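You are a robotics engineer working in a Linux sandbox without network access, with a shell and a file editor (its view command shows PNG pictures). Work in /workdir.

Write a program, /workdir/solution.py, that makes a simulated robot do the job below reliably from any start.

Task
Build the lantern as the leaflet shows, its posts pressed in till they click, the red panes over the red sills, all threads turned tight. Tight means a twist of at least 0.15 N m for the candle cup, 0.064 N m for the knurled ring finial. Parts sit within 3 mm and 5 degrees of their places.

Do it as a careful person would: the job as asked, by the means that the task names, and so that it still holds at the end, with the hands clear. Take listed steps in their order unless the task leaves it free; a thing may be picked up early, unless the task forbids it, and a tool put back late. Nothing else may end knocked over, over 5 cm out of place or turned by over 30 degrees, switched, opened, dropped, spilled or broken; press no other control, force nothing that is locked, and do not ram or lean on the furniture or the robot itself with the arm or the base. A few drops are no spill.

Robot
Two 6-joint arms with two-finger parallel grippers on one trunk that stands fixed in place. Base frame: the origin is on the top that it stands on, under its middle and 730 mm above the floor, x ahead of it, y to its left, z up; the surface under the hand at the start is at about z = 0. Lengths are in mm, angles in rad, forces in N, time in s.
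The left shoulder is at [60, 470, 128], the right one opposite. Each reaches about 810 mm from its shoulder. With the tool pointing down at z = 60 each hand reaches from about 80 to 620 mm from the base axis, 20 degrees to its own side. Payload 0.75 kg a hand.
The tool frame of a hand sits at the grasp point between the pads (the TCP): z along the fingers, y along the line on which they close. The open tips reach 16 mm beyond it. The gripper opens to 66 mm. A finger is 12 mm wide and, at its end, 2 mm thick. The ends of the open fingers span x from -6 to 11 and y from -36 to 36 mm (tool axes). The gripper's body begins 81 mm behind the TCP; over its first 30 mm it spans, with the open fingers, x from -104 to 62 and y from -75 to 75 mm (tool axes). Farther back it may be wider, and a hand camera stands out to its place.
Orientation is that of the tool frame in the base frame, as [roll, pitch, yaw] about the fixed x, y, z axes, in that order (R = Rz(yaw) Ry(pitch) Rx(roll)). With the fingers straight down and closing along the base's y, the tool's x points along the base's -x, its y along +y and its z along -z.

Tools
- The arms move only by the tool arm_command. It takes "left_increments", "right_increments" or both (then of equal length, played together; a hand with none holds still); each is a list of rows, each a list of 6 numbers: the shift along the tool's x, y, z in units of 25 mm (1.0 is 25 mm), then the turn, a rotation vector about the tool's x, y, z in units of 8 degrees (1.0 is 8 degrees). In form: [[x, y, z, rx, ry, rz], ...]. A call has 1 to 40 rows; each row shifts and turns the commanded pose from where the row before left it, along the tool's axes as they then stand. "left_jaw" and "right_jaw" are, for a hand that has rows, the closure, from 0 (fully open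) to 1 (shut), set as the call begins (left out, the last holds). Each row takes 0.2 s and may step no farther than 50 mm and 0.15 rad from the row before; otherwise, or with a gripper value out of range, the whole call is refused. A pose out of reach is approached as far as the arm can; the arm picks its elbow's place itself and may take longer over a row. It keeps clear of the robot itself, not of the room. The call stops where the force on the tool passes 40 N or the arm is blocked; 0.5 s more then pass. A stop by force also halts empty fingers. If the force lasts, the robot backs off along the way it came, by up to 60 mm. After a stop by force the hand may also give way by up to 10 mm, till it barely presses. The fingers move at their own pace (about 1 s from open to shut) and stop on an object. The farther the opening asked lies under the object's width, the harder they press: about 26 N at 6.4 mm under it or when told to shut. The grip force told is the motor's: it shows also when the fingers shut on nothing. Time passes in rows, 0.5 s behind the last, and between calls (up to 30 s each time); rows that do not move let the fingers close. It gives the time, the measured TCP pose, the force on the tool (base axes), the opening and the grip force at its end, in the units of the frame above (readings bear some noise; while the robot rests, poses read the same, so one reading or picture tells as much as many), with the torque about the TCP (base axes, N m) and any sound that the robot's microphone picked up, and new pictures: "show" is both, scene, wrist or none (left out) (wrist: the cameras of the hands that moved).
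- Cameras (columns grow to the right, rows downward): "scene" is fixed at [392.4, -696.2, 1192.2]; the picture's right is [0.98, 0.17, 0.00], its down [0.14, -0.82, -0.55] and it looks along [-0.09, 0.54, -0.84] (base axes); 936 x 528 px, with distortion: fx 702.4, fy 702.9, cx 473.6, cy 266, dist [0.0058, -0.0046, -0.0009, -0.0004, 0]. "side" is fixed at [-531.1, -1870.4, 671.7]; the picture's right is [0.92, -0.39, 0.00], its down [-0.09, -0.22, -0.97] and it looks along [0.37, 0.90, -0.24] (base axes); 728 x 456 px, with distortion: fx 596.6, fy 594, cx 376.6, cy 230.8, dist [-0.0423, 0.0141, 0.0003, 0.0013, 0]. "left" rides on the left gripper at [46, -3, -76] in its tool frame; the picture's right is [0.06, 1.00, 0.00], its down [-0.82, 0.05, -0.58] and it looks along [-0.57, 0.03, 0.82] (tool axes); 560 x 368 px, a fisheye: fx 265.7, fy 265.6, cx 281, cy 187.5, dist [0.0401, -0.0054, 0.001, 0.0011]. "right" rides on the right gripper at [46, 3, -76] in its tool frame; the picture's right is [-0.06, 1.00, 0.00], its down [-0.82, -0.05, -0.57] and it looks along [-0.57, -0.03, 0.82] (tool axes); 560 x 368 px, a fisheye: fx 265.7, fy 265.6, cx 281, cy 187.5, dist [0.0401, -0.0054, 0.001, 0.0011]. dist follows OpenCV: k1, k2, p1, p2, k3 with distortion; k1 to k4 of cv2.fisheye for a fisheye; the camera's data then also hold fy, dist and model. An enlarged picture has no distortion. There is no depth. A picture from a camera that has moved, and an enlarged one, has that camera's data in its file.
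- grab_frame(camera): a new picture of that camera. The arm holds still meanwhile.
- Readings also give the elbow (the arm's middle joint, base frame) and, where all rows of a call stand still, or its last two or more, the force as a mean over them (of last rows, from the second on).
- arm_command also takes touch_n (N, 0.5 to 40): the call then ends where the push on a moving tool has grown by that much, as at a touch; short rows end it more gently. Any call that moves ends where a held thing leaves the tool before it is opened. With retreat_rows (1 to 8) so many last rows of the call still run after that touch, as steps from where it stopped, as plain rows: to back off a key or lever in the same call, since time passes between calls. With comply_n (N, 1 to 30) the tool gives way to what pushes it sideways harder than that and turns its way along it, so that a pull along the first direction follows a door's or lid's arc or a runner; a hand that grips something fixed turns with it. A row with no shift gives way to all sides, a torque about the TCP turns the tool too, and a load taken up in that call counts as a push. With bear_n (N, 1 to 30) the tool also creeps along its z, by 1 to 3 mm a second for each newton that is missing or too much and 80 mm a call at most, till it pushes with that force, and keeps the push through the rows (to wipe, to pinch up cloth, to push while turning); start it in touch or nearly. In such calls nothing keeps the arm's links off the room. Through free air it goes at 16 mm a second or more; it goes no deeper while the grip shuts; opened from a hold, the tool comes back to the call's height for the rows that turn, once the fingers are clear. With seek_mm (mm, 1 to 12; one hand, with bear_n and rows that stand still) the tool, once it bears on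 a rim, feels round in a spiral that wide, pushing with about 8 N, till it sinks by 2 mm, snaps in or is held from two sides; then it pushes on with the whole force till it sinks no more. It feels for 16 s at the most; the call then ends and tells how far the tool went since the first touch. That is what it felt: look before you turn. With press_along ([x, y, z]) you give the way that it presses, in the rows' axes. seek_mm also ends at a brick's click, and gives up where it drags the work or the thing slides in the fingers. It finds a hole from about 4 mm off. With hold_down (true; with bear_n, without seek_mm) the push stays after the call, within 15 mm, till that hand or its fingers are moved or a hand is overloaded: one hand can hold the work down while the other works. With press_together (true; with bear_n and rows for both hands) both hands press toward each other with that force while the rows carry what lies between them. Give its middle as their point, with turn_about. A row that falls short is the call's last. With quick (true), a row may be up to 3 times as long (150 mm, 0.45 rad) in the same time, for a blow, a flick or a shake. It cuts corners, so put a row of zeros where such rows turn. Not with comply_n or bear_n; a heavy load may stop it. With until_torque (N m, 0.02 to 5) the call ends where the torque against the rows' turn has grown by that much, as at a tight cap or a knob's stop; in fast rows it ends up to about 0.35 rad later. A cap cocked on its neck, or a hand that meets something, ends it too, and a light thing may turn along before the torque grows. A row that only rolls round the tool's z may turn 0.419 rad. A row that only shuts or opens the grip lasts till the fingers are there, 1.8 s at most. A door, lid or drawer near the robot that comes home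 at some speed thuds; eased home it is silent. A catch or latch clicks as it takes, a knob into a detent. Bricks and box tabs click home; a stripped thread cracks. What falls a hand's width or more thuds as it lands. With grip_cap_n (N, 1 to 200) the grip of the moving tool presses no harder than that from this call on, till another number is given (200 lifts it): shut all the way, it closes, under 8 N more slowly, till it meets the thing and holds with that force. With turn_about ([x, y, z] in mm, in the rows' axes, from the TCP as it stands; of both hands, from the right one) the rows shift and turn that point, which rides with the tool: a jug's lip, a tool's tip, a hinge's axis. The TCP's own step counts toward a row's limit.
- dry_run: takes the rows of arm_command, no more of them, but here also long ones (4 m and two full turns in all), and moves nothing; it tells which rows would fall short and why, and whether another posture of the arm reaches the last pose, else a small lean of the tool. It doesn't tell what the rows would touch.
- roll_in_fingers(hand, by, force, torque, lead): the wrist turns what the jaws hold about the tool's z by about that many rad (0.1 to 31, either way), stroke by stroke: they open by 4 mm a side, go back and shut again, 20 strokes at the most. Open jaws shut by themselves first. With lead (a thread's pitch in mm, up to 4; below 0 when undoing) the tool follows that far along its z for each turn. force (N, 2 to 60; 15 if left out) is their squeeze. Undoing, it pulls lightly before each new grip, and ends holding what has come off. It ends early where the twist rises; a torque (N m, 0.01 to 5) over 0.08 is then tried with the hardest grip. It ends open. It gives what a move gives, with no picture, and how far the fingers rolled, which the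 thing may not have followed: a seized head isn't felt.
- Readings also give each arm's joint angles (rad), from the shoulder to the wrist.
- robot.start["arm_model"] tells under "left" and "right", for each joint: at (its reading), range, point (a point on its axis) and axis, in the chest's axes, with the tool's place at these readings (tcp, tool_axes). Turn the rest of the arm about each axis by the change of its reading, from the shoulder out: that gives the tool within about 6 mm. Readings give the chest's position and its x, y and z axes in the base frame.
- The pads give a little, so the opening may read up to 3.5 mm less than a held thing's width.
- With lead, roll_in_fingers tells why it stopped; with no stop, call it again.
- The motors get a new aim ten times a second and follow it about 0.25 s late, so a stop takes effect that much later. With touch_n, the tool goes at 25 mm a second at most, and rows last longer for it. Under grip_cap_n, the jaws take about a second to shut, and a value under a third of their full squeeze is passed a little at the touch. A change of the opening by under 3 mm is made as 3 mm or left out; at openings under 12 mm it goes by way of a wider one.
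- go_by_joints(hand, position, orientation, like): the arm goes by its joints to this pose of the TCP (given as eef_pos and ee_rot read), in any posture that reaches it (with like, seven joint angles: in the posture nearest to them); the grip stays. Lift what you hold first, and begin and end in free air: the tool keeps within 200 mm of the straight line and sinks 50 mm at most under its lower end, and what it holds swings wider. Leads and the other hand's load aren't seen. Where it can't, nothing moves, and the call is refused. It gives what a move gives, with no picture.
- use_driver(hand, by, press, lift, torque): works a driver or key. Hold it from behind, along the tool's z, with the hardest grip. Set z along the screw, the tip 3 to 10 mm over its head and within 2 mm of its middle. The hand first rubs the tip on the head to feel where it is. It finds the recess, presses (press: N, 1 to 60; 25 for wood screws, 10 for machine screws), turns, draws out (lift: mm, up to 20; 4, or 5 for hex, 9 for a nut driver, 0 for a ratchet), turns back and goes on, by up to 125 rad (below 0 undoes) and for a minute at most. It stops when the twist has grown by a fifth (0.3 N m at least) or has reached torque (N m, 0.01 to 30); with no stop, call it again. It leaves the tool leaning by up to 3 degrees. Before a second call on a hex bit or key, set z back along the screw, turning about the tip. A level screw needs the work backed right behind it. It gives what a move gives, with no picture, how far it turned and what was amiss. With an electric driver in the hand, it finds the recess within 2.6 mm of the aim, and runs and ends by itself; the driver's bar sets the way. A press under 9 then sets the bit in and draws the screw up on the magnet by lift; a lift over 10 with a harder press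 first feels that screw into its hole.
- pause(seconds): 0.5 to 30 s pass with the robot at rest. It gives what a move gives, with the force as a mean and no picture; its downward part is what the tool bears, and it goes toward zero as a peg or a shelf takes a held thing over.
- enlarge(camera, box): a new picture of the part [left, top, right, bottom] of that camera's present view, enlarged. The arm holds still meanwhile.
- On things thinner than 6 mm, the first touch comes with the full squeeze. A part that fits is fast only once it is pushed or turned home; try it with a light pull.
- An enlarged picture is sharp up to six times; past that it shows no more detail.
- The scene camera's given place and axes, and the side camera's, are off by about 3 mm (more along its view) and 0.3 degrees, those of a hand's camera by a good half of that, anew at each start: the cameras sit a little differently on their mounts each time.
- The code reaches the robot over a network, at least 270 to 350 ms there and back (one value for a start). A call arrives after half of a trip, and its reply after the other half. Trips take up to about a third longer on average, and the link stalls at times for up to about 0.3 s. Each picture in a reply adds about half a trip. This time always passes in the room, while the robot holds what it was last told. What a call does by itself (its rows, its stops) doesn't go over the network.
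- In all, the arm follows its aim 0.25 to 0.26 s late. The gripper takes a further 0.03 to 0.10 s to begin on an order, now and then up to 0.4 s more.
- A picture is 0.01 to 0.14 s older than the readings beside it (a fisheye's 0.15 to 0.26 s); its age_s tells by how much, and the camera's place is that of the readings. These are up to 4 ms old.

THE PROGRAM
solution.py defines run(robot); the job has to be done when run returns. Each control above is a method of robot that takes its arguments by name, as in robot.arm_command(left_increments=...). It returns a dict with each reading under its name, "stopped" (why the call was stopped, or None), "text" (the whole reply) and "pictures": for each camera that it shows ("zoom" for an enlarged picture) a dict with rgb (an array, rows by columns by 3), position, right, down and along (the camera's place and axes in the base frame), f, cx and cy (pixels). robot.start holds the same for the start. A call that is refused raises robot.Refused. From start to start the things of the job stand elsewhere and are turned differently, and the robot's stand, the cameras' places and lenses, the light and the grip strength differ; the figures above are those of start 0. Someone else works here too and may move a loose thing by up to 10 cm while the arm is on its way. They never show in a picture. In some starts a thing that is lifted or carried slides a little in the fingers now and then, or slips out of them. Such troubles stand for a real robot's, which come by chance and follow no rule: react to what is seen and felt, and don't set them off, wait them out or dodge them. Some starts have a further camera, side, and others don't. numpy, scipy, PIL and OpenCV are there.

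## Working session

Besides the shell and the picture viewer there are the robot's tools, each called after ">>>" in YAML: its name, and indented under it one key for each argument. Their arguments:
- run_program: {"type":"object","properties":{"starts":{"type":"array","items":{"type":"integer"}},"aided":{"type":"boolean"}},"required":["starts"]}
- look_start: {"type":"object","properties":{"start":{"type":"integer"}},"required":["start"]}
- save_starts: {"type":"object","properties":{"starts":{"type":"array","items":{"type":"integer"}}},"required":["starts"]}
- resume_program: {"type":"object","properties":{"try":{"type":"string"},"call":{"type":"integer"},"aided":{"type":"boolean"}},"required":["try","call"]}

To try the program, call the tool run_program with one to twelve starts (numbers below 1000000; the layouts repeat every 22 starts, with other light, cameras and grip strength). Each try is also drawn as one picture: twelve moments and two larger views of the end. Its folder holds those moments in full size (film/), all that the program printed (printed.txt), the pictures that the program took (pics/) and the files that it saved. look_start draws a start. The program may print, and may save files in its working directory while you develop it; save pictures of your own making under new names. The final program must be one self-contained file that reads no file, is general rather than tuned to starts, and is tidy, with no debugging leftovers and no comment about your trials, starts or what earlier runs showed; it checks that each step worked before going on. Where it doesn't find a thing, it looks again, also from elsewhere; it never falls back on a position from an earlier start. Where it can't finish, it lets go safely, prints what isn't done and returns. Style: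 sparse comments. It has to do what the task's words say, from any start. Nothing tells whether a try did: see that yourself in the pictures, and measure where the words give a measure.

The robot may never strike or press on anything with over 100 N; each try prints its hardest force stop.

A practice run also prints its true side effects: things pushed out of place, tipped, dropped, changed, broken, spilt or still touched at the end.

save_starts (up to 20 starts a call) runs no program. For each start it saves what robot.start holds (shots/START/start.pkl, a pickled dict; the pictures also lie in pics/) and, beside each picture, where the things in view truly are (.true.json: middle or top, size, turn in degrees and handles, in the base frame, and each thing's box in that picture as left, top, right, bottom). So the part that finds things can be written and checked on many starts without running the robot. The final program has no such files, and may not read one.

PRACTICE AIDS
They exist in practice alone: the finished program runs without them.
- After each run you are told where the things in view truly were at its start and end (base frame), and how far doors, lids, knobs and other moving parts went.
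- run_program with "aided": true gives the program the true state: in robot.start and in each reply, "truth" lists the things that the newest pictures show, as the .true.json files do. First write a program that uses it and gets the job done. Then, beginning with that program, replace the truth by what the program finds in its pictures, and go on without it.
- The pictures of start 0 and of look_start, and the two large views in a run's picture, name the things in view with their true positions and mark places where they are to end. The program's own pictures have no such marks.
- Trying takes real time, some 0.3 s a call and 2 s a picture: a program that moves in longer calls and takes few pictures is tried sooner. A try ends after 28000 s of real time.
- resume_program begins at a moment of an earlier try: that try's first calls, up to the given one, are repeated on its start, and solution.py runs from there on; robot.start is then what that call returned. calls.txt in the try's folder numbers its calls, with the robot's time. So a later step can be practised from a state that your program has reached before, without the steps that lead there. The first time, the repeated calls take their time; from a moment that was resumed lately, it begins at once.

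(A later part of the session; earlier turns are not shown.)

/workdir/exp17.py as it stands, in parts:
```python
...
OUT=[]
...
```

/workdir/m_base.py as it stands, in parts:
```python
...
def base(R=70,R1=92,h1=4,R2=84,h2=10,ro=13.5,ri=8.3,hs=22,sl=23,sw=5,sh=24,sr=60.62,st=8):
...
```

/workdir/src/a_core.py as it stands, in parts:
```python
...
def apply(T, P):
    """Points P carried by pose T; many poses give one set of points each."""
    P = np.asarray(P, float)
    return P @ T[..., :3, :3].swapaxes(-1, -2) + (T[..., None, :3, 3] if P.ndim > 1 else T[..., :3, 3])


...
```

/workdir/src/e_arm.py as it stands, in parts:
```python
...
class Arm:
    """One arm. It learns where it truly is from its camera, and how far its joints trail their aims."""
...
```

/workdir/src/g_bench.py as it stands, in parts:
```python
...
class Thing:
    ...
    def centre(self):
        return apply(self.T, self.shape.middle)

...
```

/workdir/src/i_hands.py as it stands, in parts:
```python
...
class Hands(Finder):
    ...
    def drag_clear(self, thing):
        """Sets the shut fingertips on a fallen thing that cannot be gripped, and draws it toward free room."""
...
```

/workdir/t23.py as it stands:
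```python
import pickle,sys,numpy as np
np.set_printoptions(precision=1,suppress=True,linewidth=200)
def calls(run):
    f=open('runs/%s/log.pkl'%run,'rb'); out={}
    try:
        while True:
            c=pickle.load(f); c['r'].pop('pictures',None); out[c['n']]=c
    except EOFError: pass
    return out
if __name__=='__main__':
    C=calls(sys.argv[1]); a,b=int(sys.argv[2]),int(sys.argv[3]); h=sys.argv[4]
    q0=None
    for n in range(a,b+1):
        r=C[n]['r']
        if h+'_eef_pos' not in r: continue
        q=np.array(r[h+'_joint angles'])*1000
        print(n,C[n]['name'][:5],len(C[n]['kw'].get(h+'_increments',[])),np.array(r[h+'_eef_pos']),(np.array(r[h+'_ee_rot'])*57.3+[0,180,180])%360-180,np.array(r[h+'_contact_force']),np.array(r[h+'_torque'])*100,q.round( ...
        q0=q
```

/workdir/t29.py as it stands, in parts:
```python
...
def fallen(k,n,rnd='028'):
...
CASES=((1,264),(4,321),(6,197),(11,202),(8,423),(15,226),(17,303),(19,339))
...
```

```bash
cd /workdir && cat src/g_bench.py src/h_find.py
```

```text
# ---------------------------------------------------------------- the bench: what stands where, and ways round it

FAR, UNSEEN_HEIGHT = 45.0, 135.0
ROOM = blocks_shape(500, ((-900, 900), (-900, 900), (-80, -BOARD_TOP)), ((400, 500), (-900, 900), (-20, 1000)),
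                    ((315, 400), (-900, 310), (290, 400)), ((-900, 900), (580, 680), (-20, 1000)),
                    ((-900, -192), (536, 600), (332, 384)),
                    [(x, y, z) for x, z in ((176, -10), (325, 262), (380, 262), (380, -10)) for y in (-235, 235)])
MAST = blocks_shape(500, np.vstack([polygon(58, 8), polygon(58, 8, 110), polygon(40, 8, 700, at=(-60, 0, 0))]))
PEDESTAL = blocks_shape(500, np.vstack([polygon(108, 8, z) for z in (0, 20)]), ((-205, -70), (-50, 50), (0, 70)),
                        np.vstack([polygon(66, 8, z) for z in (0, 165)]))
# Balls (x, y, z, r) on a hand and at its arm's foot, which the robot keeps apart by its own readings.
HAND_GUARD, FOOT_GUARD = (np.vstack([balls, np.multiply(balls, [1, -1, 1, 1])]) for balls in (
    [(0, 34, -30, 42), (-3, 34, -83, 58), (42, 13, -120, 46), (-84, 41, -123, 17)],
    [(36, 24, 54, 65), (-19, 31, 57, 72)]))
SIGHT = polar(1, -17 * DEG)[[1, 2, 0]]


class Thing:
    """A thing at pose T, if that is known.

    firm: it may serve as a landmark; sunk: how deep it stands in a rack;
    last: where it was lost; home: where it was taken from."""

    def __init__(self, name, shape, T=None, kind=None, firm=False, sunk=0.0):
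        self.name, self.shape, self.T, self.kind, self.firm, self.sunk = name, shape, T, kind, firm, sunk
        self.placed, self.last, self.home = False, None, None

    def lose(self):
        self.T, self.last, self.firm = None, self.centre, False

    @property
    def figure(self):
        """Its shape without what depends on how far it has been screwed."""
        return KNURL if self.shape is FINIAL else self.shape

    @property
    def spin(self):
        """The covariance of a roll about its own axis that may have gone unseen."""
        return self.kind.spin * (self.kind is not POSTS or self.T[2, 2] < 0.9)

    @property
    def turns(self):
        """The turns about its axis that are all the same to a grip; a lying post is as good as round."""
        return CANDLES.turns if self.kind is POSTS and self.spin.any() else self.kind.turns

    @property
    def centre(self):
        return apply(self.T, self.shape.middle)

    @property
    def corners(self):
        return apply(self.T, self.shape.corners)


def kit_at(T):
    """The board with the things that have set places on it."""
    things = [Thing('board', BOARD, T, firm=True), Thing('base', BASE, T @ pose(rz(30 * DEG)), firm=True)]
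    for x, y in POST_HOLES:
        things.append(Thing('post', POST, T @ pose(rz(30 * DEG), (x, y, 0)), POSTS, True, POST_RACK[4]))
    for x, y in PANE_SLOTS:
        things.append(Thing('pane', PANE, T @ pose(ry(-1.5 * DEG), (x, y, 0)), PANES, False, PANE_RACK[4]))
    return things


def models(things):
    return [(t.shape, t.T) for t in things]


def find_kit(view):
    """Where the board lies."""
    starts = shift(grid((300, 400), (-70, 40, 150), [BOARD_TOP]))
    fits = [Fit(view, models(kit_at(T)), T, (40, 40, 3, 0.004, 0.004, 0.12), effort=0) for T in starts]
    T = max(fits, key=lambda fit: fit.score).T
    return Fit(view, models(kit_at(T)), T, (6, 6, 5, 0.005, 0.005, 0.015)).T


def fit_widely(view, things, frame, sigma, wider, others, enough):
    """A fit within sigma or, if that is poor and this clearly better, one within a wider spread."""
    fit = Fit(view, things, frame, sigma, others)
    if fit.count > 15 and (fit.score < enough or fit.proof < 0.2):
        wide = Fit(view, things, frame, wider, others)
        return wide if wide.proof > 0.35 and wide.score + wide.proof > fit.score + fit.proof + 0.12 else fit
    return fit


def strain(Q, slack=0.0):
    """How awkward each posture is; endless where it passes the joints' limits by more than slack."""
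    room = np.minimum(Q - JOINT_LOW, JOINT_HIGH - Q)
    cost = 30 * (np.maximum(0.3 - room, 0) ** 2).sum(-1) + 0.6 * Q[..., 3] ** 2 + 0.3 * Q[..., 5] ** 2
    return np.where(room.min(-1) > -slack, cost, np.inf)


def cheapest(bounds, price, most=np.inf):
    """The lowest price and its index; prices are dear to work out, and none lies under its bound."""
    best = most, None
    for i in np.argsort(bounds):
        if bounds[i] >= best[0]:
            break
        cost = price(i)
        best = (cost, i) if cost < best[0] else best
    return best


def arc(a, b):
    return norm((b - a) * [400, 500, 350, 120, 200, 80])


class Bench:
    def __init__(self, robot):
        self.robot, self.things, self.heard = robot, [], set()
        self.arms = [Arm(robot, name, self.heard) for name in ('left', 'right')]
        self.random = np.random.default_rng(0)

    def other(self, arm):
        return self.arms[arm is self.arms[0]]

    def free_arm(self, at):
        """The arm to look at a place with."""
        arm = self.arms[int(at[1] < 0)]
        return self.other(arm) if arm.held else arm

    def standing(self, but=()):
        """All things whose place is known; those in a hand go with it."""
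        for arm in self.arms:
            if arm.held:
                arm.held.T = arm.tool() @ arm.hold
        return [t for t in self.things if t.T is not None and t not in but]

    # ------------------------------------------------------------ looking

    def picture(self, arm, points=None):
        """A picture from a hand, enlarged round some points if they are given."""
        arm.lens.T = arm.tool() @ arm.camera_on_tool()
        if points is None:
            view = View(self.robot.grab_frame(camera=arm.name)['pictures'][arm.name])
        else:
            view = View(self.robot.enlarge(camera=arm.name, box=arm.lens.box(points))['pictures']['zoom'])
        view.T, view.arm = arm.lens.T, arm
        view.blockers = [(s, inv(view.T) @ T, 1.5) for s, T in arm.parts()[3:] + self.other(arm).parts()]
        return view

    def look(self, arm, points=None, marks=None):
        """A picture whose camera has been placed by the things that stand firm in it."""
        view = self.picture(arm, points)
        marks = marks or [t for t in self.standing() if t.firm]
        frame, spread, others = shift(arm.tool()[:3, 3]), 1.5 * arm.spread(), models(self.standing(marks))
        fit = fit_widely(view, models(marks), frame, spread, 2 * spread, others, 0.6 if points is None else 0.75)
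        view.placed = fit.sound and fit.count > 40
        view.cov = carry(fit.cov if view.placed else spread, frame, np.eye(4))
        if view.placed:
            view.T = inv(fit.M) @ view.T
            arm.learn(view.T, fit.info)
        return view

    def vantage(self, arm, points, distance=220, rise=60 * DEG, company=None, shun=(), doubt=np.eye(3)):
        """Takes a hand's camera to where it sees these points well, if it is not at such a place already.

        It avoids looking from the side of the places in shun, or along a direction in which doubt passes 1."""
        centre = points.mean(0)
        yaw, lean, far = grid(np.arange(-90, 91, 15) * DEG, np.arange(-60, 91, 15) * DEG, (0.85, 1, 1.25, 1.6)).T
        T = pose(down(yaw + heading(centre - arm.chain.shoulder), lean), centre)
        Q = np.vstack([arm.q, arm.solve(T @ shift(-arm.mount[:3, 3] - distance * far[:, None] * SIGHT))])
        eyes = apply(arm.tool(Q), arm.mount[:3, 3])
        sight = unit(centre - eyes)
        bounds = strain(Q) + 3 * np.abs(np.log(norm(centre - eyes) / distance)) + arc(arm.q, Q) / 400
        bounds += 10 * (np.arcsin(-sight[:, 2]) - rise) ** 2
        bounds += sum(8 * np.maximum(np.abs(sight @ unit(centre - eye)) - 0.6, 0) for eye in shun)
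        bounds -= 3 * np.log(np.minimum((sight @ np.linalg.inv(doubt) * sight).sum(1), 1))
        if any(t.T is None for t in self.things):
            bounds[arm.tool(Q)[:, 2, 3] < UNSEEN_HEIGHT] = np.inf
        bounds[0] += -1 if sight[0] @ arm.tool()[:3, :3] @ SIGHT > np.cos(13 * DEG) else np.inf
        screens = self.other(arm).parts() + models(t for t in self.standing() if norm(t.centre - centre) > 1)

        def price(i):
            if self.clearance(arm, Q[i], company=company).min() < (16 if i == 0 else 22):
                return np.inf
            hidden = [s.hides(apply(inv(U), eyes[i]), apply(inv(U), points), -1) for s, U in screens]
            return bounds[i] - 5 * np.log(1 - 0.98 * np.any(hidden, 0).mean())

        best = cheapest(bounds, price)[1]
        if best is None:
            raise Trouble('no place to look from')
        if best:
            self.travel(arm, Q[best], jaw=None if arm.held else JAW)

    def face(self, arm, corners, distance, rise, shun=()):
        """Takes a hand's camera to where it sees a thing's broad side."""
        self.vantage(arm, corners, distance, rise, shun=shun, doubt=np.cov(corners.T) / 400 + np.eye(3) / 2)

    # ------------------------------------------------------------ keeping clear

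    def clearance(self, arm, Q, opening=None, but=(), company=None, laden=True):
        """The room round the arm at each set of joint angles; company stands in for the other arm."""
        Q, other = np.reshape(Q, (-1, 6)), self.other(arm)
        parts = arm.parts(Q, opening) + ([(arm.held.shape, arm.tool(Q) @ arm.hold)] if arm.held and laden else [])
        P = np.concatenate([apply(T, shape.points) for shape, T in parts], 1)
        berth = np.repeat([12, 10, 5, 0, 0, 0][:len(parts)], [len(shape.points) for shape, T in parts])
        hand = berth < 10
        least = UPPER_ARM.distance(apply(inv(parts[0][1]), P[:, hand]).reshape(-1, 3), FAR).reshape(len(Q), -1).min(1)
        apart = norm(apply(inv(arm.foot) @ arm.chain.fk(Q), HAND_GUARD[:, :3])[:, :, None] - FOOT_GUARD[:, :3])
        least = np.minimum(least, 0.7 * (apart - HAND_GUARD[:, 3:] - FOOT_GUARD[:, 3]).min((1, 2)))
        obstacles = models(self.standing([*but, arm.held, other.held])) + [(ROOM, self.things[0].T), (MAST, np.eye(4))]
        obstacles += [(PEDESTAL, a.foot) for a in self.arms]
        for shape, T in obstacles + (other.bulk() if company is None else company):
            near = norm(P - apply(T, shape.middle)) < norm(shape.high - shape.middle) + FAR
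            near &= hand | (shape is not PEDESTAL)
            if near.any():
                d = np.full(near.shape, 2 * FAR)
                d[near] = shape.distance(apply(inv(T), P[near]), FAR + 12)
                least = np.minimum(least, (d - berth).min(1))
        return np.minimum(least, FAR)

    def route(self, arm, goal, opening=None, margin=20):
        """A path of joint angles from here to the goal that keeps clear of everything, or None."""
        ends = np.array([arm.q, goal])
        openings = {arm.opening, arm.opening if opening is None else opening}

        def room(Q):
            return np.min([self.clearance(arm, Q, o) for o in openings], 0)

        tips, tight = arm.tool(ends)[:, :3, 3], room(ends)

        def free(a, b):
            Q = np.linspace(a, b, int(arc(a, b) / 16) + 2)
            for part in (Q[2::5], Q):
                needed = (tight - 1.5 + 0.15 * norm(arm.tool(part)[:, None, :3, 3] - tips)).min(1)
                if len(part) and (room(part) < np.minimum(margin, needed)).any():
                    return False
            return True

        if free(*ends):
            return [goal]
        trees = [[[ends[0]]], [[ends[1]]]]
        for attempt in range(160):
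            tree, rest = trees[attempt % 2], trees[1 - attempt % 2]
            branch = tree[self.random.integers(len(tree))] if attempt > 20 else tree[0]
            wide = min(1.0, attempt // 2 / 20)
            rise = shift(EZ * self.random.uniform(40, 110)) @ arm.tool(branch[-1])
            via = arm.solve(rise) + wide * self.random.normal(size=6) * [0.25, 0.15, 0.25, 0.2, 0.3, 0.4]
            via = np.clip(via, JOINT_LOW, JOINT_HIGH)
            if free(branch[-1], via):
                tree.append(branch + [via])
                for other in sorted(rest, key=lambda b: arc(b[-1], via))[:3]:
                    if free(via, other[-1]):
                        path = tree[-1] + other[::-1]
                        return (path[::-1] if attempt % 2 else path)[1:]

    def travel(self, arm, goal, jaw=None, insist=True):
        """Takes an arm through free air to these joint angles; the other one makes way if it has to."""
        other = self.other(arm)
        arm.bias = np.eye(4)
        path = self.route(arm, goal, jaw)
        if path is None and insist:
            self.park(other)
            path = self.route(arm, goal, jaw)
        path = path or self.route(arm, goal, jaw, 8)
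        if path is None:
            raise Trouble('no clear way for the %s arm' % arm.name)
        arm.follow(path, jaw=jaw)

    def park(self, arm):
        at = np.array([350, np.sign(arm.chain.shoulder[1]) * 340, 270])
        goal = arm.solve(pose(down(heading(at - arm.chain.shoulder), 15 * DEG), at))
        if arc(arm.q, goal) > 40:
            self.travel(arm, goal, insist=False)

    def make_way(self, arm, Q):
        """Parks the other arm if it is where this one is going to be."""
        other = self.other(arm)
        if self.clearance(other, other.q, company=[p for q in Q for p in arm.bulk(q)]).min() < 16:
            self.park(other)


# ---------------------------------------------------------------- finding loose parts

CELL = 90.0
CELLS = grid(np.arange(30, 650, CELL), np.arange(-585, 650, CELL), [0])
LOOKOUTS = np.array([(440, 420, 0), (250, 440, 0), (170, 290, 0), (200, 70, 0), (170, -120, 0), (190, -350, 0),
                     (420, -330, 0), (400, -60, 0), (400, 140, 0), (420, 560, 0), (300, -520, 0), (60, 100, 0)], float)
FLOWERS = np.vstack([polygon(14.5, 16)[:, ::-1] + EZ * z for z in (27.8, 72.2)])  # by turns on and between the petals


def shows_pane(view, T):
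    """Any bare corner fits a pane's outline, so its face has to be red or else to bear the dark flowers."""
    red, green, _ = view.tones(apply(T, FLOWERS))
    return np.percentile(red - green, 70) > 0.65 or np.median(red[1::2] - red[::2]) > 0.07


def slide_scores(view, shape, T, slides, spread):
    """How well a shape's outline fits, in its poorer directions above all, at each of many shifts."""
    size = shape.size * view.scale(T[:3, 3])
    P, D, weight = outline(view, shape, T, (), max(3, size / 16), bare=True)
    uv, _, normal = normals(view, P, D)
    slant = heading(normal)
    slopes = np.array([view.project(P + e) - view.project(P - e) for e in (EX, EY)], np.float32) / 2
    u, v = np.moveaxis((uv + 0.5).astype(np.float32) + np.tensordot(slides[:, :2].astype(np.float32), slopes, 1), -1, 0)
    u, v = np.clip(u, 0, view.size[0] - 1).astype(int), np.clip(v, 0, view.size[1] - 1).astype(int)
    met = edge_maps(view, spread)[np.round(slant * 8 / np.pi).astype(int) % 8, v, u] / 100
    sectors = weight[:, None] * np.cos(slant[:, None] - around(4) / 2) ** 8
    return np.sqrt(np.maximum(met @ (sectors / (sectors.sum(0) + 1)), 0)).mean(1) ** 2


class Finder(Bench):
    def ground(self, p):
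        """The height of what a thing at p would lie on."""
        at, tiers = apply(inv(self.things[0].T), p)[..., :2], ((0, 0, *BOARD.high[:2], BOARD_TOP), POST_RACK, PANE_RACK)
        return sum(height * (np.abs(at - [x, y]) < [dx, dy]).all(-1) for x, y, dx, dy, height in tiers)

    def screens(self, but=()):
        """All known solids that may stand between a camera and the table."""
        fixed = [(ROOM, self.things[0].T), (MAST, np.eye(4))] + [(PEDESTAL, a.foot) for a in self.arms]
        return models(self.standing(but)) + fixed

    def in_sight(self, view, P, but=()):
        eye = view.T[:3, 3]
        seen = view.inside(view.project(P), 6) & (unit(P - eye) @ view.T[:3, 2] > 0.4) & (norm(P - eye) < 560)
        for shape, T in self.screens(but) + [(s, view.T @ U) for s, U, _ in view.blockers]:
            if seen.any():
                seen[seen] = ~shape.hides(apply(inv(T), eye), apply(inv(T), P[seen]), 0)
        return seen

    def lying_way(self, thing, R, at, ground):
        """The pose in which a thing rests, turned by R, with its middle over a point."""
        return pose(R, np.r_[(at - R @ thing.shape.middle)[:2], ground - (thing.shape.corners @ R[2]).min()])

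    def resting_poses(self, view, thing, places, width):
        """Poses in which a thing may rest within squares round some places; those that best suit a picture first."""
        shape, found = thing.shape, []
        for at in places:
            step = max(shape.size / 40, 2.2 / view.scale(at))
            slides = grid(*[np.arange(-width / 2, width / 2, step)] * 2, [0])
            spots = (at + slides) * [1, 1, 0]
            slides = slides[self.in_sight(view, spots + np.outer(self.ground(spots) + 15, EZ), [thing])]
            spread = next((s for s in (2.5, 4, 6) if step * view.scale(at) < s), 10)
            for ground in np.unique(self.ground(at + slides)):
                some = slides[self.ground(at + slides) == ground]
                for R in thing.kind.rests:
                    T = self.lying_way(thing, R, at, ground)
                    scores = slide_scores(view, shape, T, some, spread)
                    found.append((scores.max(), shift(some[scores.argmax()]) @ T))
        return [T for _, T in sorted(found, key=lambda f: -f[0])[:80]]

    def guesses(self, view, thing, poses, crowd=4):
        """Fits of a thing from some of these poses, at most crowd of them at one place; the best first."""
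        shape, fits, others = thing.shape, [], self.screens([thing])
        for T in poses:
            frame = T @ shift(shape.middle)
            near = [f.frame for f in fits if norm(f.frame[:3, 3] - frame[:3, 3]) < shape.size / 2]
            if len(fits) < 14 and len(near) < crowd and sum(F[:3, 2] @ T[:3, 2] > 0 for F in near) < 0.7 * crowd:
                sight = pose(pointing(apply(inv(frame), view.T[:3, 3])))
                propped = carry([0, 0, shape.size / 20, 0, 0, 0], sight, np.eye(4))
                cov = covariance((3, 3, 3, 0.1, 0.1, 0.12)) + thing.kind.spin + propped
                fits.append(Fit(view, [(shape, T)], frame, cov, others, effort=0))
        fits = [f for f in fits if f.count > 15 and not self.taken(f.centre)]
        return sorted((f for f in fits if shape is not PANE or shows_pane(view, f.T)), key=lambda f: -f.merit)

    def closer(self, arm, thing, T):
        """Fits of a thing near pose T in an enlarged picture."""
        at = apply(T, thing.shape.middle)
        view = self.picture(arm, at + np.vstack([1.3 * (apply(T, thing.shape.corners) - at), polygon(40, 8)]))
        return self.guesses(view, thing, [T] + self.resting_poses(view, thing, [at], 30), 8)

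    def taken(self, at, height=20, but=()):
        return any(t.kind and norm((t.centre - at) / [20, 20, height]) < 1 for t in self.standing(but))

    def hunches(self, arm, view, thing):
        """Likely finds of a thing in a hand's picture that also stand up in enlarged ones."""
        tried, found = [], []
        for guess in self.guesses(view, thing, self.resting_poses(view, thing, CELLS, CELL)):
            if guess.proof > 0.33 and len(tried) < 2 and all(norm(guess.centre - p) > 20 for p in tried):
                tried.append(guess.centre)
                fits = self.closer(arm, thing, guess.T)
                if fits and fits[0].merit > 0.45:
                    found.append((thing, fits))
        return found

    def agreed(self, thing, first, second):
        """Of the fits in two pictures, the one that holds best in both: its merit and the pose that they agree on."""
        found, others = [], self.screens([thing])
        for fits, view in ((first, second[0].view), (second, first[0].view)):
            for fit in fits[:3]:
                frame = fit.T @ shift(thing.shape.middle)
                cov = carry(4 * fit.cov, fit.frame, frame) + covariance(np.repeat([1.5, 0.015], 3))
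                again = Fit(view, [(thing.shape, fit.T)], frame, cov, others)
                found.append(((fit.merit + again.merit) / 2, again.T))
        return max(found, key=lambda f: f[0])

    def confirm(self, arm, thing, hunches):
        """Accepts a find if it is borne out from another side."""
        hunch = hunches[0]
        if self.taken(hunch.centre):
            return
        self.face(arm, apply(hunch.T, thing.shape.corners), 240, 55 * DEG, [hunch.view.T[:3, 3]])
        self.look(arm)
        fits = self.closer(arm, thing, hunch.T)
        merit, T = self.agreed(thing, hunches, fits) if fits else (0, None)
        if merit > (0.75 if self.taken(hunch.centre, 45) else 0.5):
            thing.T, thing.sunk = T, 0.0

    def search(self, things, near=None):
        """Looks over the table from one place after another till these things are found."""
        lookouts = LOOKOUTS if near is None else [near * [1, 1, 0], *LOOKOUTS[np.argsort(norm(LOOKOUTS - near))]]
        for rise in (75 * DEG, 50 * DEG):
            for at in lookouts:
                missing = [thing for thing in things if thing.T is None]
                if not missing:
                    return
                arm = self.free_arm(at)
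                with suppress(Trouble):
                    self.vantage(arm, polygon(60, 8, 20, at=at), 290, rise)
                    view = self.look(arm)
                    hunches = [hunch for thing in missing for hunch in self.hunches(arm, view, thing)]
                    for thing, hunch in sorted(hunches, key=lambda h: -h[1][0].merit):
                        if thing.T is None:
                            self.confirm(arm, thing, hunch)
```

```bash
cd /workdir && export OMP_NUM_THREADS=1 OPENBLAS_NUM_THREADS=1 && cat sim.py && cat t31.py && cat > t32.py <<'E'
from t29 import *
import t29
for k,n in CASES:
    j,t,seat=fallen(k,n); sim.OUT[:]=['']; t0=time.time(); print(k,t.name,t.centre.round(),t.T[:3,2].round(2),t.T[:3,0].round(2),'base',j.base.centre.round())
    _s=Arm.slide
    def slide(s,T,*a,**kw):
        print('    slide',s.name,apply(T,[2.5,0,16]).round(),T[:3,2].round(2)); return _s(s,T,*a,**kw)
    Arm.slide=slide
    try: j.drag_clear(t); print('  OK',sim.OUT,'%.0fs'%(time.time()-t0))
    except Trouble as e: print('  ',e,sim.OUT,'%.0fs'%(time.time()-t0))
    Arm.slide=_s
E
python t32.py
```

```text
"""kinematic dry run of the whole job, with perfect sight"""
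from dev import *
def state(i):
    j=Job(Fake(start_of(i))); B=true_board(i); j.things=kit_at(B)+j.loose; j.base=j.things[1]; th=truth(i); rng=np.random.default_rng(i)
    for thing,name in zip(j.loose,('dome','ring','candle','cup','finial')):
        tr=[t for t in th if t['name'].endswith(name)]; kind=thing.kind
        if tr: t=tr[0]; c=np.array(t['centre']); R=rz(t['yaw']*DEG if name!='candle' else (wrap(t['yaw']+45,180)-45)*DEG)@rx(t.get('tilt',0)*DEG)
        else: c=apply(B,[rng.uniform(-220,-110),rng.uniform(-140,120),12]); R=rz(rng.uniform(0,7))@rx(103*DEG)
        if name=='ring': R=B[:3,:3]@rz(30*DEG)
        T=pose(R,c-R@kind.shape.middle); T[2,3]=max(j.ground(c),3*(name=='dome'))-(kind.shape.corners@R[2]).min(); thing.T=T
    j.base.placed=True; j.first_red=0
    for k,t in enumerate(j.things[8:14]): t.name=['red pane','brass pane'][k>2]
    return j
class Refused(Exception): pass
Fake.Refused=Refused
def follow(self,path,pace=26,push=None,jaw=None,**k):
    self.q=np.array(path[-1]); self.opening=self.opening if jaw is None else jaw
    if push is not None: self.heard.add('snap')
    return True
def settle(self,T,point=PAD,above=0,**k): self.q=self.solve(shift(EZ*above)@T); return True
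def grip(self,o,f=200): self.opening=o if o else W[0]-1.5 if sys._getframe(1).f_code.co_name!='press_home' else 5
def dip(self,d): self.q=self.solve(shift(-EZ*d)@self.tool())
Arm.follow,Arm.settle,Arm.grip,Arm.dip=follow,settle,grip,dip; W=[0]; OUT=[]
class F:
    def __init__(s,T): s.T=T; s.score=s.proof=.9; s.count=99; s.placed=s.sound=True
Bench.look=lambda s,*a,**k:F(np.eye(4)); Hands.refit=lambda s,t,*a,**k:F(t.T); Hands.inspect=lambda s,arm,m=None:setattr(arm,'hold_doubt',s.slip(arm,1 if arm.opening<5 else .1)+covariance(np.repeat([1.2,.005],3)))
def look(s,arm,*a,**k): return F(arm.tool()@arm.mount)
def gauge(s,arm,view,noise,*a):
    P=arm.hold_doubt; arm.hold_doubt=P@np.linalg.solve(P+noise,noise); OUT[-1]+='.'; return True
Bench.look=look; Hands.gauge=gauge; Job.sight_in=lambda s,t,seat,*a:(setattr(t,'T',seat.nearest(t.T)),1)[1]
Job.track=Job.face_wick=Job.sort_sills=lambda s,*a:None
_take=Hands.take
def take(s,t,arm,G,w): W[0]=w; OUT.append('%s%d%s'%(arm.name[0],round(np.arccos(np.clip(-G[2,2],-1,1))/DEG),'e'*(w in(58,28.4)))); _take(s,t,arm,G,w)
Hands.take=take
def tighten(sp): OUT.append('(%s%d/%.1f)'%(sp.arm.name[0],round(sp.lean/DEG),np.ptp(sp.yaws))); sp.swing(sp.yaws[-1]); sp.job.withdraw(sp.arm); return sp.thing.kind is CUPS or close(sp)
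def close(sp): sp.take_stance(sp.STEP); OUT.append('(%s%d'%(sp.arm.name[0],round(sp.lean/DEG))); sp.wrench(); OUT.append('%s)'%gap(sp.tools(sp.yaw,sp.lean),sp.arm.tool())[:3].round(1)); sp.job.withdraw(sp.arm); return True
Spanner.tighten=tighten; CupSpanner.twist=lambda s,*a:0
_lg=Hands.let_go
def let_go(s,arm,seat):
    if arm.held.kind is PANES: OUT.append('v%d'%((arm.tool()@arm.hold)[2,3]-33.8))
    if not seat.final: OUT.append('@%s'%np.round(np.r_[(arm.tool()@arm.hold)[:3,3],(arm.tool()@arm.hold)[2,2]]))
    return _lg(s,arm,seat)
Hands.let_go=let_go
if __name__=='__main__':
  for i in map(int,sys.argv[1:]):
    j=state(i); OUT.clear(); t0=time.time()
    try:
        j.sockets=j.post_seats(); j.ready_finial(); j.ready_cup(); OUT.append('%.0fs'%(time.time()-t0))
        for step in j.steps(): OUT.append('|'); j.mount(*step)
        for a in j.arms: j.park(a)
    except Trouble as e:
        import traceback; OUT.append('TROUBLE %s %s'%(e,[f.name for f in traceback.extract_tb(e.__traceback__)][1:]))
    print('%2d'%i,' '.join(OUT).replace(' | ','|'),'%.0fs'%(time.time()-t0),flush=True)
from dev import *
import re
from runv import views
for run in sys.argv[1:]:
    d=rundir(run); txt=open(d+'/log.txt').read(); V,Fs=pickle.load(open(d+'/fits.pkl','rb')); VT={v[0]:v for v in V}
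    takes=[(int(a),h,int(l),float(w)) for a,h,l,w in re.findall(r'\[(\d+)\]\s+=take post (\w+) lean (\d+) w ([\d.]+)',txt)]
    L={e['n']:e for e in load(run)}
    for n,h,l,w in takes:
        if l<45: continue
        out=[]
        for m,_,s,U,sc in Fs:
            if s=='POST' and n-14<=m<=n+14:
                T=rd(L[m]['r'],h) if h+'_ee_rot' in L[m]['r'] else rd([L[k]['r'] for k in range(m,0,-1) if h+'_ee_rot' in L[k]['r']][0],h)
                y=U[:3,:3].T@T[:3,1]; out.append('%s%d:%d(%.2f)'%('*'*(m==n),m-n,wrap(np.arctan2(y[1],y[0]),np.pi/3)/DEG,sc))
        print(run,n,h,l,w,' '.join(out))
1 pane [319.  20.  98.] [ 0.07 -0.01  1.  ] [-1.    0.01  0.07] base [377.  20.  22.]
    slide left [319.  20.  99.] [ 0.26  0.   -0.97]
    slide left [319.  20.  93.] [ 0.26  0.   -0.97]
    slide left [249.  20.  93.] [ 0.26  0.   -0.97]
    slide left [237.  20. 136.] [ 0.26  0.   -0.97]
  OK [''] 1s
4 pane [ 345. -117.   27.] [ 0.93 -0.35  0.12] [0.03 0.4  0.91] base [362.  35.  22.]
    slide right [ 345. -117.   28.] [ 0.13  0.22 -0.97]
    slide right [ 345. -117.   22.] [ 0.13  0.22 -0.97]
    slide right [ 275. -117.   22.] [ 0.13  0.22 -0.97]
    slide right [ 269. -127.   65.] [ 0.13  0.22 -0.97]
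  OK [''] 1s
6 pane [107.  16.   1.] [ 0.97 -0.25 -0.  ] [ 0. -0.  1.] base [359.  32.  22.]
    slide left [107.  16.   2.] [-0.13 -0.48 -0.87]
    slide left [107.  16.  -4.] [-0.13 -0.48 -0.87]
    slide left [134.  81.  -4.] [-0.13 -0.48 -0.87]
    slide left [140. 102.  35.] [-0.13 -0.48 -0.87]
  OK [''] 1s
11 pane [108.  36.   0.] [ 1.  -0.1  0. ] [-0. -0.  1.] base [325.  30.  22.]
    slide left [108.  36.   1.] [-0.48 -0.13 -0.87]
    slide left [108.  36.  -5.] [-0.48 -0.13 -0.87]
    slide left [108. 106.  -5.] [-0.48 -0.13 -0.87]
    slide left [130. 112.  34.] [-0.48 -0.13 -0.87]
  OK [''] 1s
8 pane [287. -67.  22.] [ 0.89  0.45 -0.01] [-0.17  0.36  0.92] base [378.  77.  22.]
    slide right [287. -67.  23.] [ 0.13  0.22 -0.97]
    slide right [287. -67.  17.] [ 0.13  0.22 -0.97]
    slide right [222. -94.  17.] [ 0.13  0.22 -0.97]
    slide right [ 216. -104.   61.] [ 0.13  0.22 -0.97]
  OK [''] 0s
15 post [272. 137.  19.] [-0.12 -0.99 -0.01] [ 0.85 -0.11  0.52] base [383.  64.  22.]
    slide left [272. 137.  29.] [ 0.13 -0.22 -0.97]
    slide left [272. 137.  23.] [ 0.13 -0.22 -0.97]
    slide left [202. 137.  23.] [ 0.13 -0.22 -0.97]
    slide left [196. 147.  67.] [ 0.13 -0.22 -0.97]
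  OK [''] 0s
17 post [265. 127.  20.] [ 0.   -1.    0.03] [ 0.95 -0.01 -0.31] base [364.  61.  22.]
    slide left [265. 127.  30.] [ 0.13 -0.22 -0.97]
    slide left [265. 127.  24.] [ 0.13 -0.22 -0.97]
    slide left [195. 127.  24.] [ 0.13 -0.22 -0.97]
    slide left [189. 138.  67.] [ 0.13 -0.22 -0.97]
  OK [''] 0s
19 post [258. 139.  20.] [-0.15 -0.99  0.05] [ 0.92 -0.16 -0.36] base [360.  57.  22.]
    slide left [258. 139.  30.] [ 0.07 -0.25 -0.97]
    slide left [258. 139.  24.] [ 0.07 -0.25 -0.97]
    slide left [188. 139.  24.] [ 0.07 -0.25 -0.97]
    slide left [185. 151.  68.] [ 0.07 -0.25 -0.97]
  OK [''] 0s
```

```bash
cd /workdir && export OMP_NUM_THREADS=1 OPENBLAS_NUM_THREADS=1 && cat t26.py; ls runs | sed 's/_.*//' | uniq -c | tail -12; time python t26.py 2>&1 | cut -c1-220 | tail -40; cat exp16.py
```

```text
from t23 import *
import re,glob,os
for d in sorted(sum([glob.glob('runs/%s*'%k) for k in ('012','013','016','017','018','020','025','026','027')],[])):
    run=os.path.basename(d)
    if not os.path.exists(d+'/log.txt'): continue
    txt=open(d+'/log.txt').read()
    ev=[int(a) for a in re.findall(r'\[(\d+)\]\s+!! \w+ stopped.*held thing left',txt)]
    takes=[(int(a),b,c) for a,b,c in re.findall(r'\[(\d+)\] > take ([a-z ]+?) (left|right)',txt)]
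    print(run,len(takes),'takes',end=' ')
    if ev: C=calls(run)
    for n in ev:
        t=[x for x in takes if x[0]<n][-1]; h=t[2]
        g=[m for m in range(t[0],n) if C[m]['kw'].get(h+'_jaw',0)==1]
        if not g: continue
        r=C[n]['r']; r0=C[g[0]]['r']
        print('\n    ',n,t[1],h,'calls after grip',n-g[0],'dt %.1f'%(r['clock']-r0['clock']),'moved',np.subtract(r[h+'_eef_pos'],r0[h+'_eef_pos']).round(),end='')
    print()
     12 017
     12 018
      2 019
     12 020
      1 021
      1 022
      1 023
      1 024
     12 025
     12 026
     12 027
     12 028
025_start3 8 takes 
025_start4 19 takes 
     249 post right calls after grip 1 dt 2.7 moved [ 1.  0. 23.]
025_start5 20 takes 
025_start6 7 takes 
     427 post left calls after grip 1 dt 2.6 moved [-2.  0. 34.]
025_start7 9 takes 
     529 post left calls after grip 3 dt 5.3 moved [ 3. -3. 82.]
025_start8 12 takes 
025_start9 6 takes 
026_start75 17 takes 
026_start76 19 takes 
026_start78 18 takes 
026_start79 18 takes 
026_start80 19 takes 
     491 red pane left calls after grip 1 dt 2.3 moved [-3.  0. 44.]
026_start82 18 takes 
026_start84 17 takes 
026_start87 17 takes 
026_start88 19 takes 
026_start90 19 takes 
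026_start92 17 takes 
026_start93 17 takes 
     303 post left calls after grip 21 dt 38.8 moved [ 104. -192.   34.]
027_start103 17 takes 
027_start105 18 takes 
027_start107 17 takes 
027_start108 18 takes 
027_start111 18 takes 
027_start113 19 takes 
027_start114 17 takes 
027_start94 19 takes 
     416 post left calls after grip 1 dt 2.0 moved [-1.  1. 35.]
027_start95 18 takes 
     188 candle right calls after grip 4 dt 10.5 moved [ 20.  10. 131.]
027_start96 20 takes 
     70 candle cup left calls after grip 3 dt 6.5 moved [ 158. -109.  102.]
     728 finial right calls after grip 4 dt 9.7 moved [ 20. -15. 124.]
027_start98 17 takes 
027_start99 19 takes 

STOP=99; LIMIT=6000
_sills=Job.sort_sills
Job.sort_sills=lambda s:_sills(s) if s.first_red is None else None
_mount=Job.mount; MIS=[]; DROP=[]
def mount(s,*a):
    try: return _mount(s,*a)
    except Trouble as e: MIS.append('%d:%s'%(REC[0]._n,str(e).replace('the ','')[:40])); raise
Job.mount=mount
def tell(name):
    r=REC[0].grab_frame(camera='scene')
    log('TRUTH',[(t['name'],np.round(t['centre']).tolist(),t.get('tilt')) for t in r.get('truth',[]) if name in t['name']])
_fetch=Job.fetch
def fetch(s,parts,seat):
    _fetch(s,parts,seat)
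    if DROP:
        DROP.pop(); arm=s.holder(); far=s.rng.choice([0,25,60]); name=arm.held.name.split()[-1]
        way=unit((seat.poses[0][:3,3]-arm.held.centre)*[1,1,0]+polar(60,s.rng.uniform(0,7)))
        T=shift(way*(far+4)+EZ*far*.6)@arm.tool()
        if s.clearance(arm,arm.solve(T))[0]<3: T=shift(EZ*far*.6+way*4)@arm.tool()
        with suppress(Trouble): arm.slide(T)
        log('DROP',arm.held.name,far,arm.held.centre.round())
        arm.grip(spare(arm.opening,10))
        try: arm.grip(0)
        finally: tell(name)
Job.fetch=fetch
def body(robot):
    failed=[]
    if STATE: j=restore()
    else:
        j=Job(robot); j.done=0; j.loose=[]; j.ready_finial=j.ready_cup=dict; j.prepare(); j.rng=np.random.default_rng(int(abs(robot.start['left_eef_pos'][0])*10))
        checkpoint(j,'survey')
    try:
        for k,step in enumerate(j.steps()):
            if j.done<=k<14 and k>1:
                log('STEP',k,step[0])
                DROP[:]=[1]*(k in (4,6,7,9,11,12,13))
                try: j.persist(j.mount,*step,tries=5)
                except Trouble as e:
                    failed.append(step[0]); log('FAILED',step[0],e); j.stand_back()
                    if len(failed)>1 or step[0] in ('post','crown ring','dome'): break
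                j.done=k+1; checkpoint(j,step[0])
        j.stand_back()
    finally: print('FAILED' if failed else 'OK',failed,j.done,'; '.join(MIS))
real	0m1.760s
user	0m0.829s
sys	0m0.376s
```

```bash
cd /workdir && for d in runs/027*; do echo -n "$(basename $d) "; grep CHECKPOINT $d/log.txt | sed 's/.*real \([0-9]*\).*/\1/' | tr '\n' ' '; echo; done; nproc; free -g | head -2; cat runs/028_start4/printed.txt | head -5
```

```text
027_start103 669 1686 1830 2021 2269 2421 2587 2745 2895 3056 3215 3389 3577 3755 3892 3997 4093 6366 
027_start105 973 1847 1989 2203 2373 2499 2629 2788 2923 3069 3259 3418 3598 3784 3957 4076 4234 6663 
027_start107 629 1533 1719 1900 2056 2204 2354 2480 2618 2768 2918 3065 3302 3498 3668 3764 3873 6192 
027_start108 991 1883 2058 2234 2441 2569 2725 2875 3002 3185 3370 3555 3695 3842 4010 4139 4486 7357 
027_start111 619 1790 2080 2244 2413 2556 2750 2908 3056 3272 3413 3594 3778 3946 4102 4231 4371 6905 
027_start113 939 2048 2156 2301 2457 2662 2817 2968 3068 3289 3458 3663 3913 4056 4254 4387 4488 7456 
027_start114 694 1613 1766 2029 2183 2333 2470 2595 2712 2866 3017 3172 3359 3544 3685 3792 3887 5942 
027_start94 1001 1867 1994 2163 2308 2457 2613 2764 3009 3172 3332 3528 3677 3820 4025 4126 4271 6779 
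027_start95 558 1423 1663 1843 2015 2191 2335 2486 2603 2772 2946 3082 3270 3444 3607 3706 3811 6350 
027_start96 915 1782 1914 2054 2243 2417 2558 2737 2892 3058 3193 3404 3563 3718 3980 4068 4179 6436 
027_start98 699 1606 1741 1951 2121 2270 2431 2556 2680 2858 3020 3217 3440 3616 3811 3922 4075 6724 
027_start99 771 1711 1896 2079 2263 2453 2597 2753 2893 3062 3222 3383 3551 3728 3887 4002 4125 6315 
2
               total        used        free      shared  buff/cache   available
Mem:               3           0           2           0           0           3
panes GOT195l1; GOT240l1; GOT300r1; 321:no way to grip pane; 322:no way to grip pane; 323:no way to grip pane; 324:no way to grip pane; 325:no way to grip pane; 326:no way to grip pane; 327:no way to grip pane; FAILED no way to grip the pane
```

>>> save_starts:
  starts: [132,134,137,141,144,145,146,148,150,153,135,139]

```text
shots/132: start.pkl, pics/000_scene.true.json, pics/000_right.true.json, pics/000_left.true.json, pics/000_side.true.json
shots/134: start.pkl, pics/000_scene.true.json, pics/000_right.true.json, pics/000_left.true.json, pics/000_side.true.json
shots/137: start.pkl, pics/000_scene.true.json, pics/000_right.true.json, pics/000_left.true.json, pics/000_side.true.json
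shots/141: start.pkl, pics/000_scene.true.json, pics/000_right.true.json, pics/000_left.true.json, pics/000_side.true.json
shots/144: start.pkl, pics/000_scene.true.json, pics/000_right.true.json, pics/000_left.true.json, pics/000_side.true.json
shots/145: start.pkl, pics/000_scene.true.json, pics/000_right.true.json, pics/000_left.true.json, pics/000_side.true.json
shots/146: start.pkl, pics/000_scene.true.json, pics/000_right.true.json, pics/000_left.true.json, pics/000_side.true.json
shots/148: start.pkl, pics/000_scene.true.json, pics/000_right.true.json, pics/000_left.true.json, pics/000_side.true.json
shots/150: start.pkl, pics/000_scene.true.json, pics/000_right.true.json, pics/000_left.true.json, pics/000_side.true.json
shots/153: start.pkl, pics/000_scene.true.json, pics/000_right.true.json, pics/000_left.true.json, pics/000_side.true.json
shots/135: start.pkl, pics/000_scene.true.json, pics/000_right.true.json, pics/000_left.true.json, pics/000_side.true.json
shots/139: start.pkl, pics/000_scene.true.json, pics/000_right.true.json, pics/000_left.true.json, pics/000_side.true.json
```

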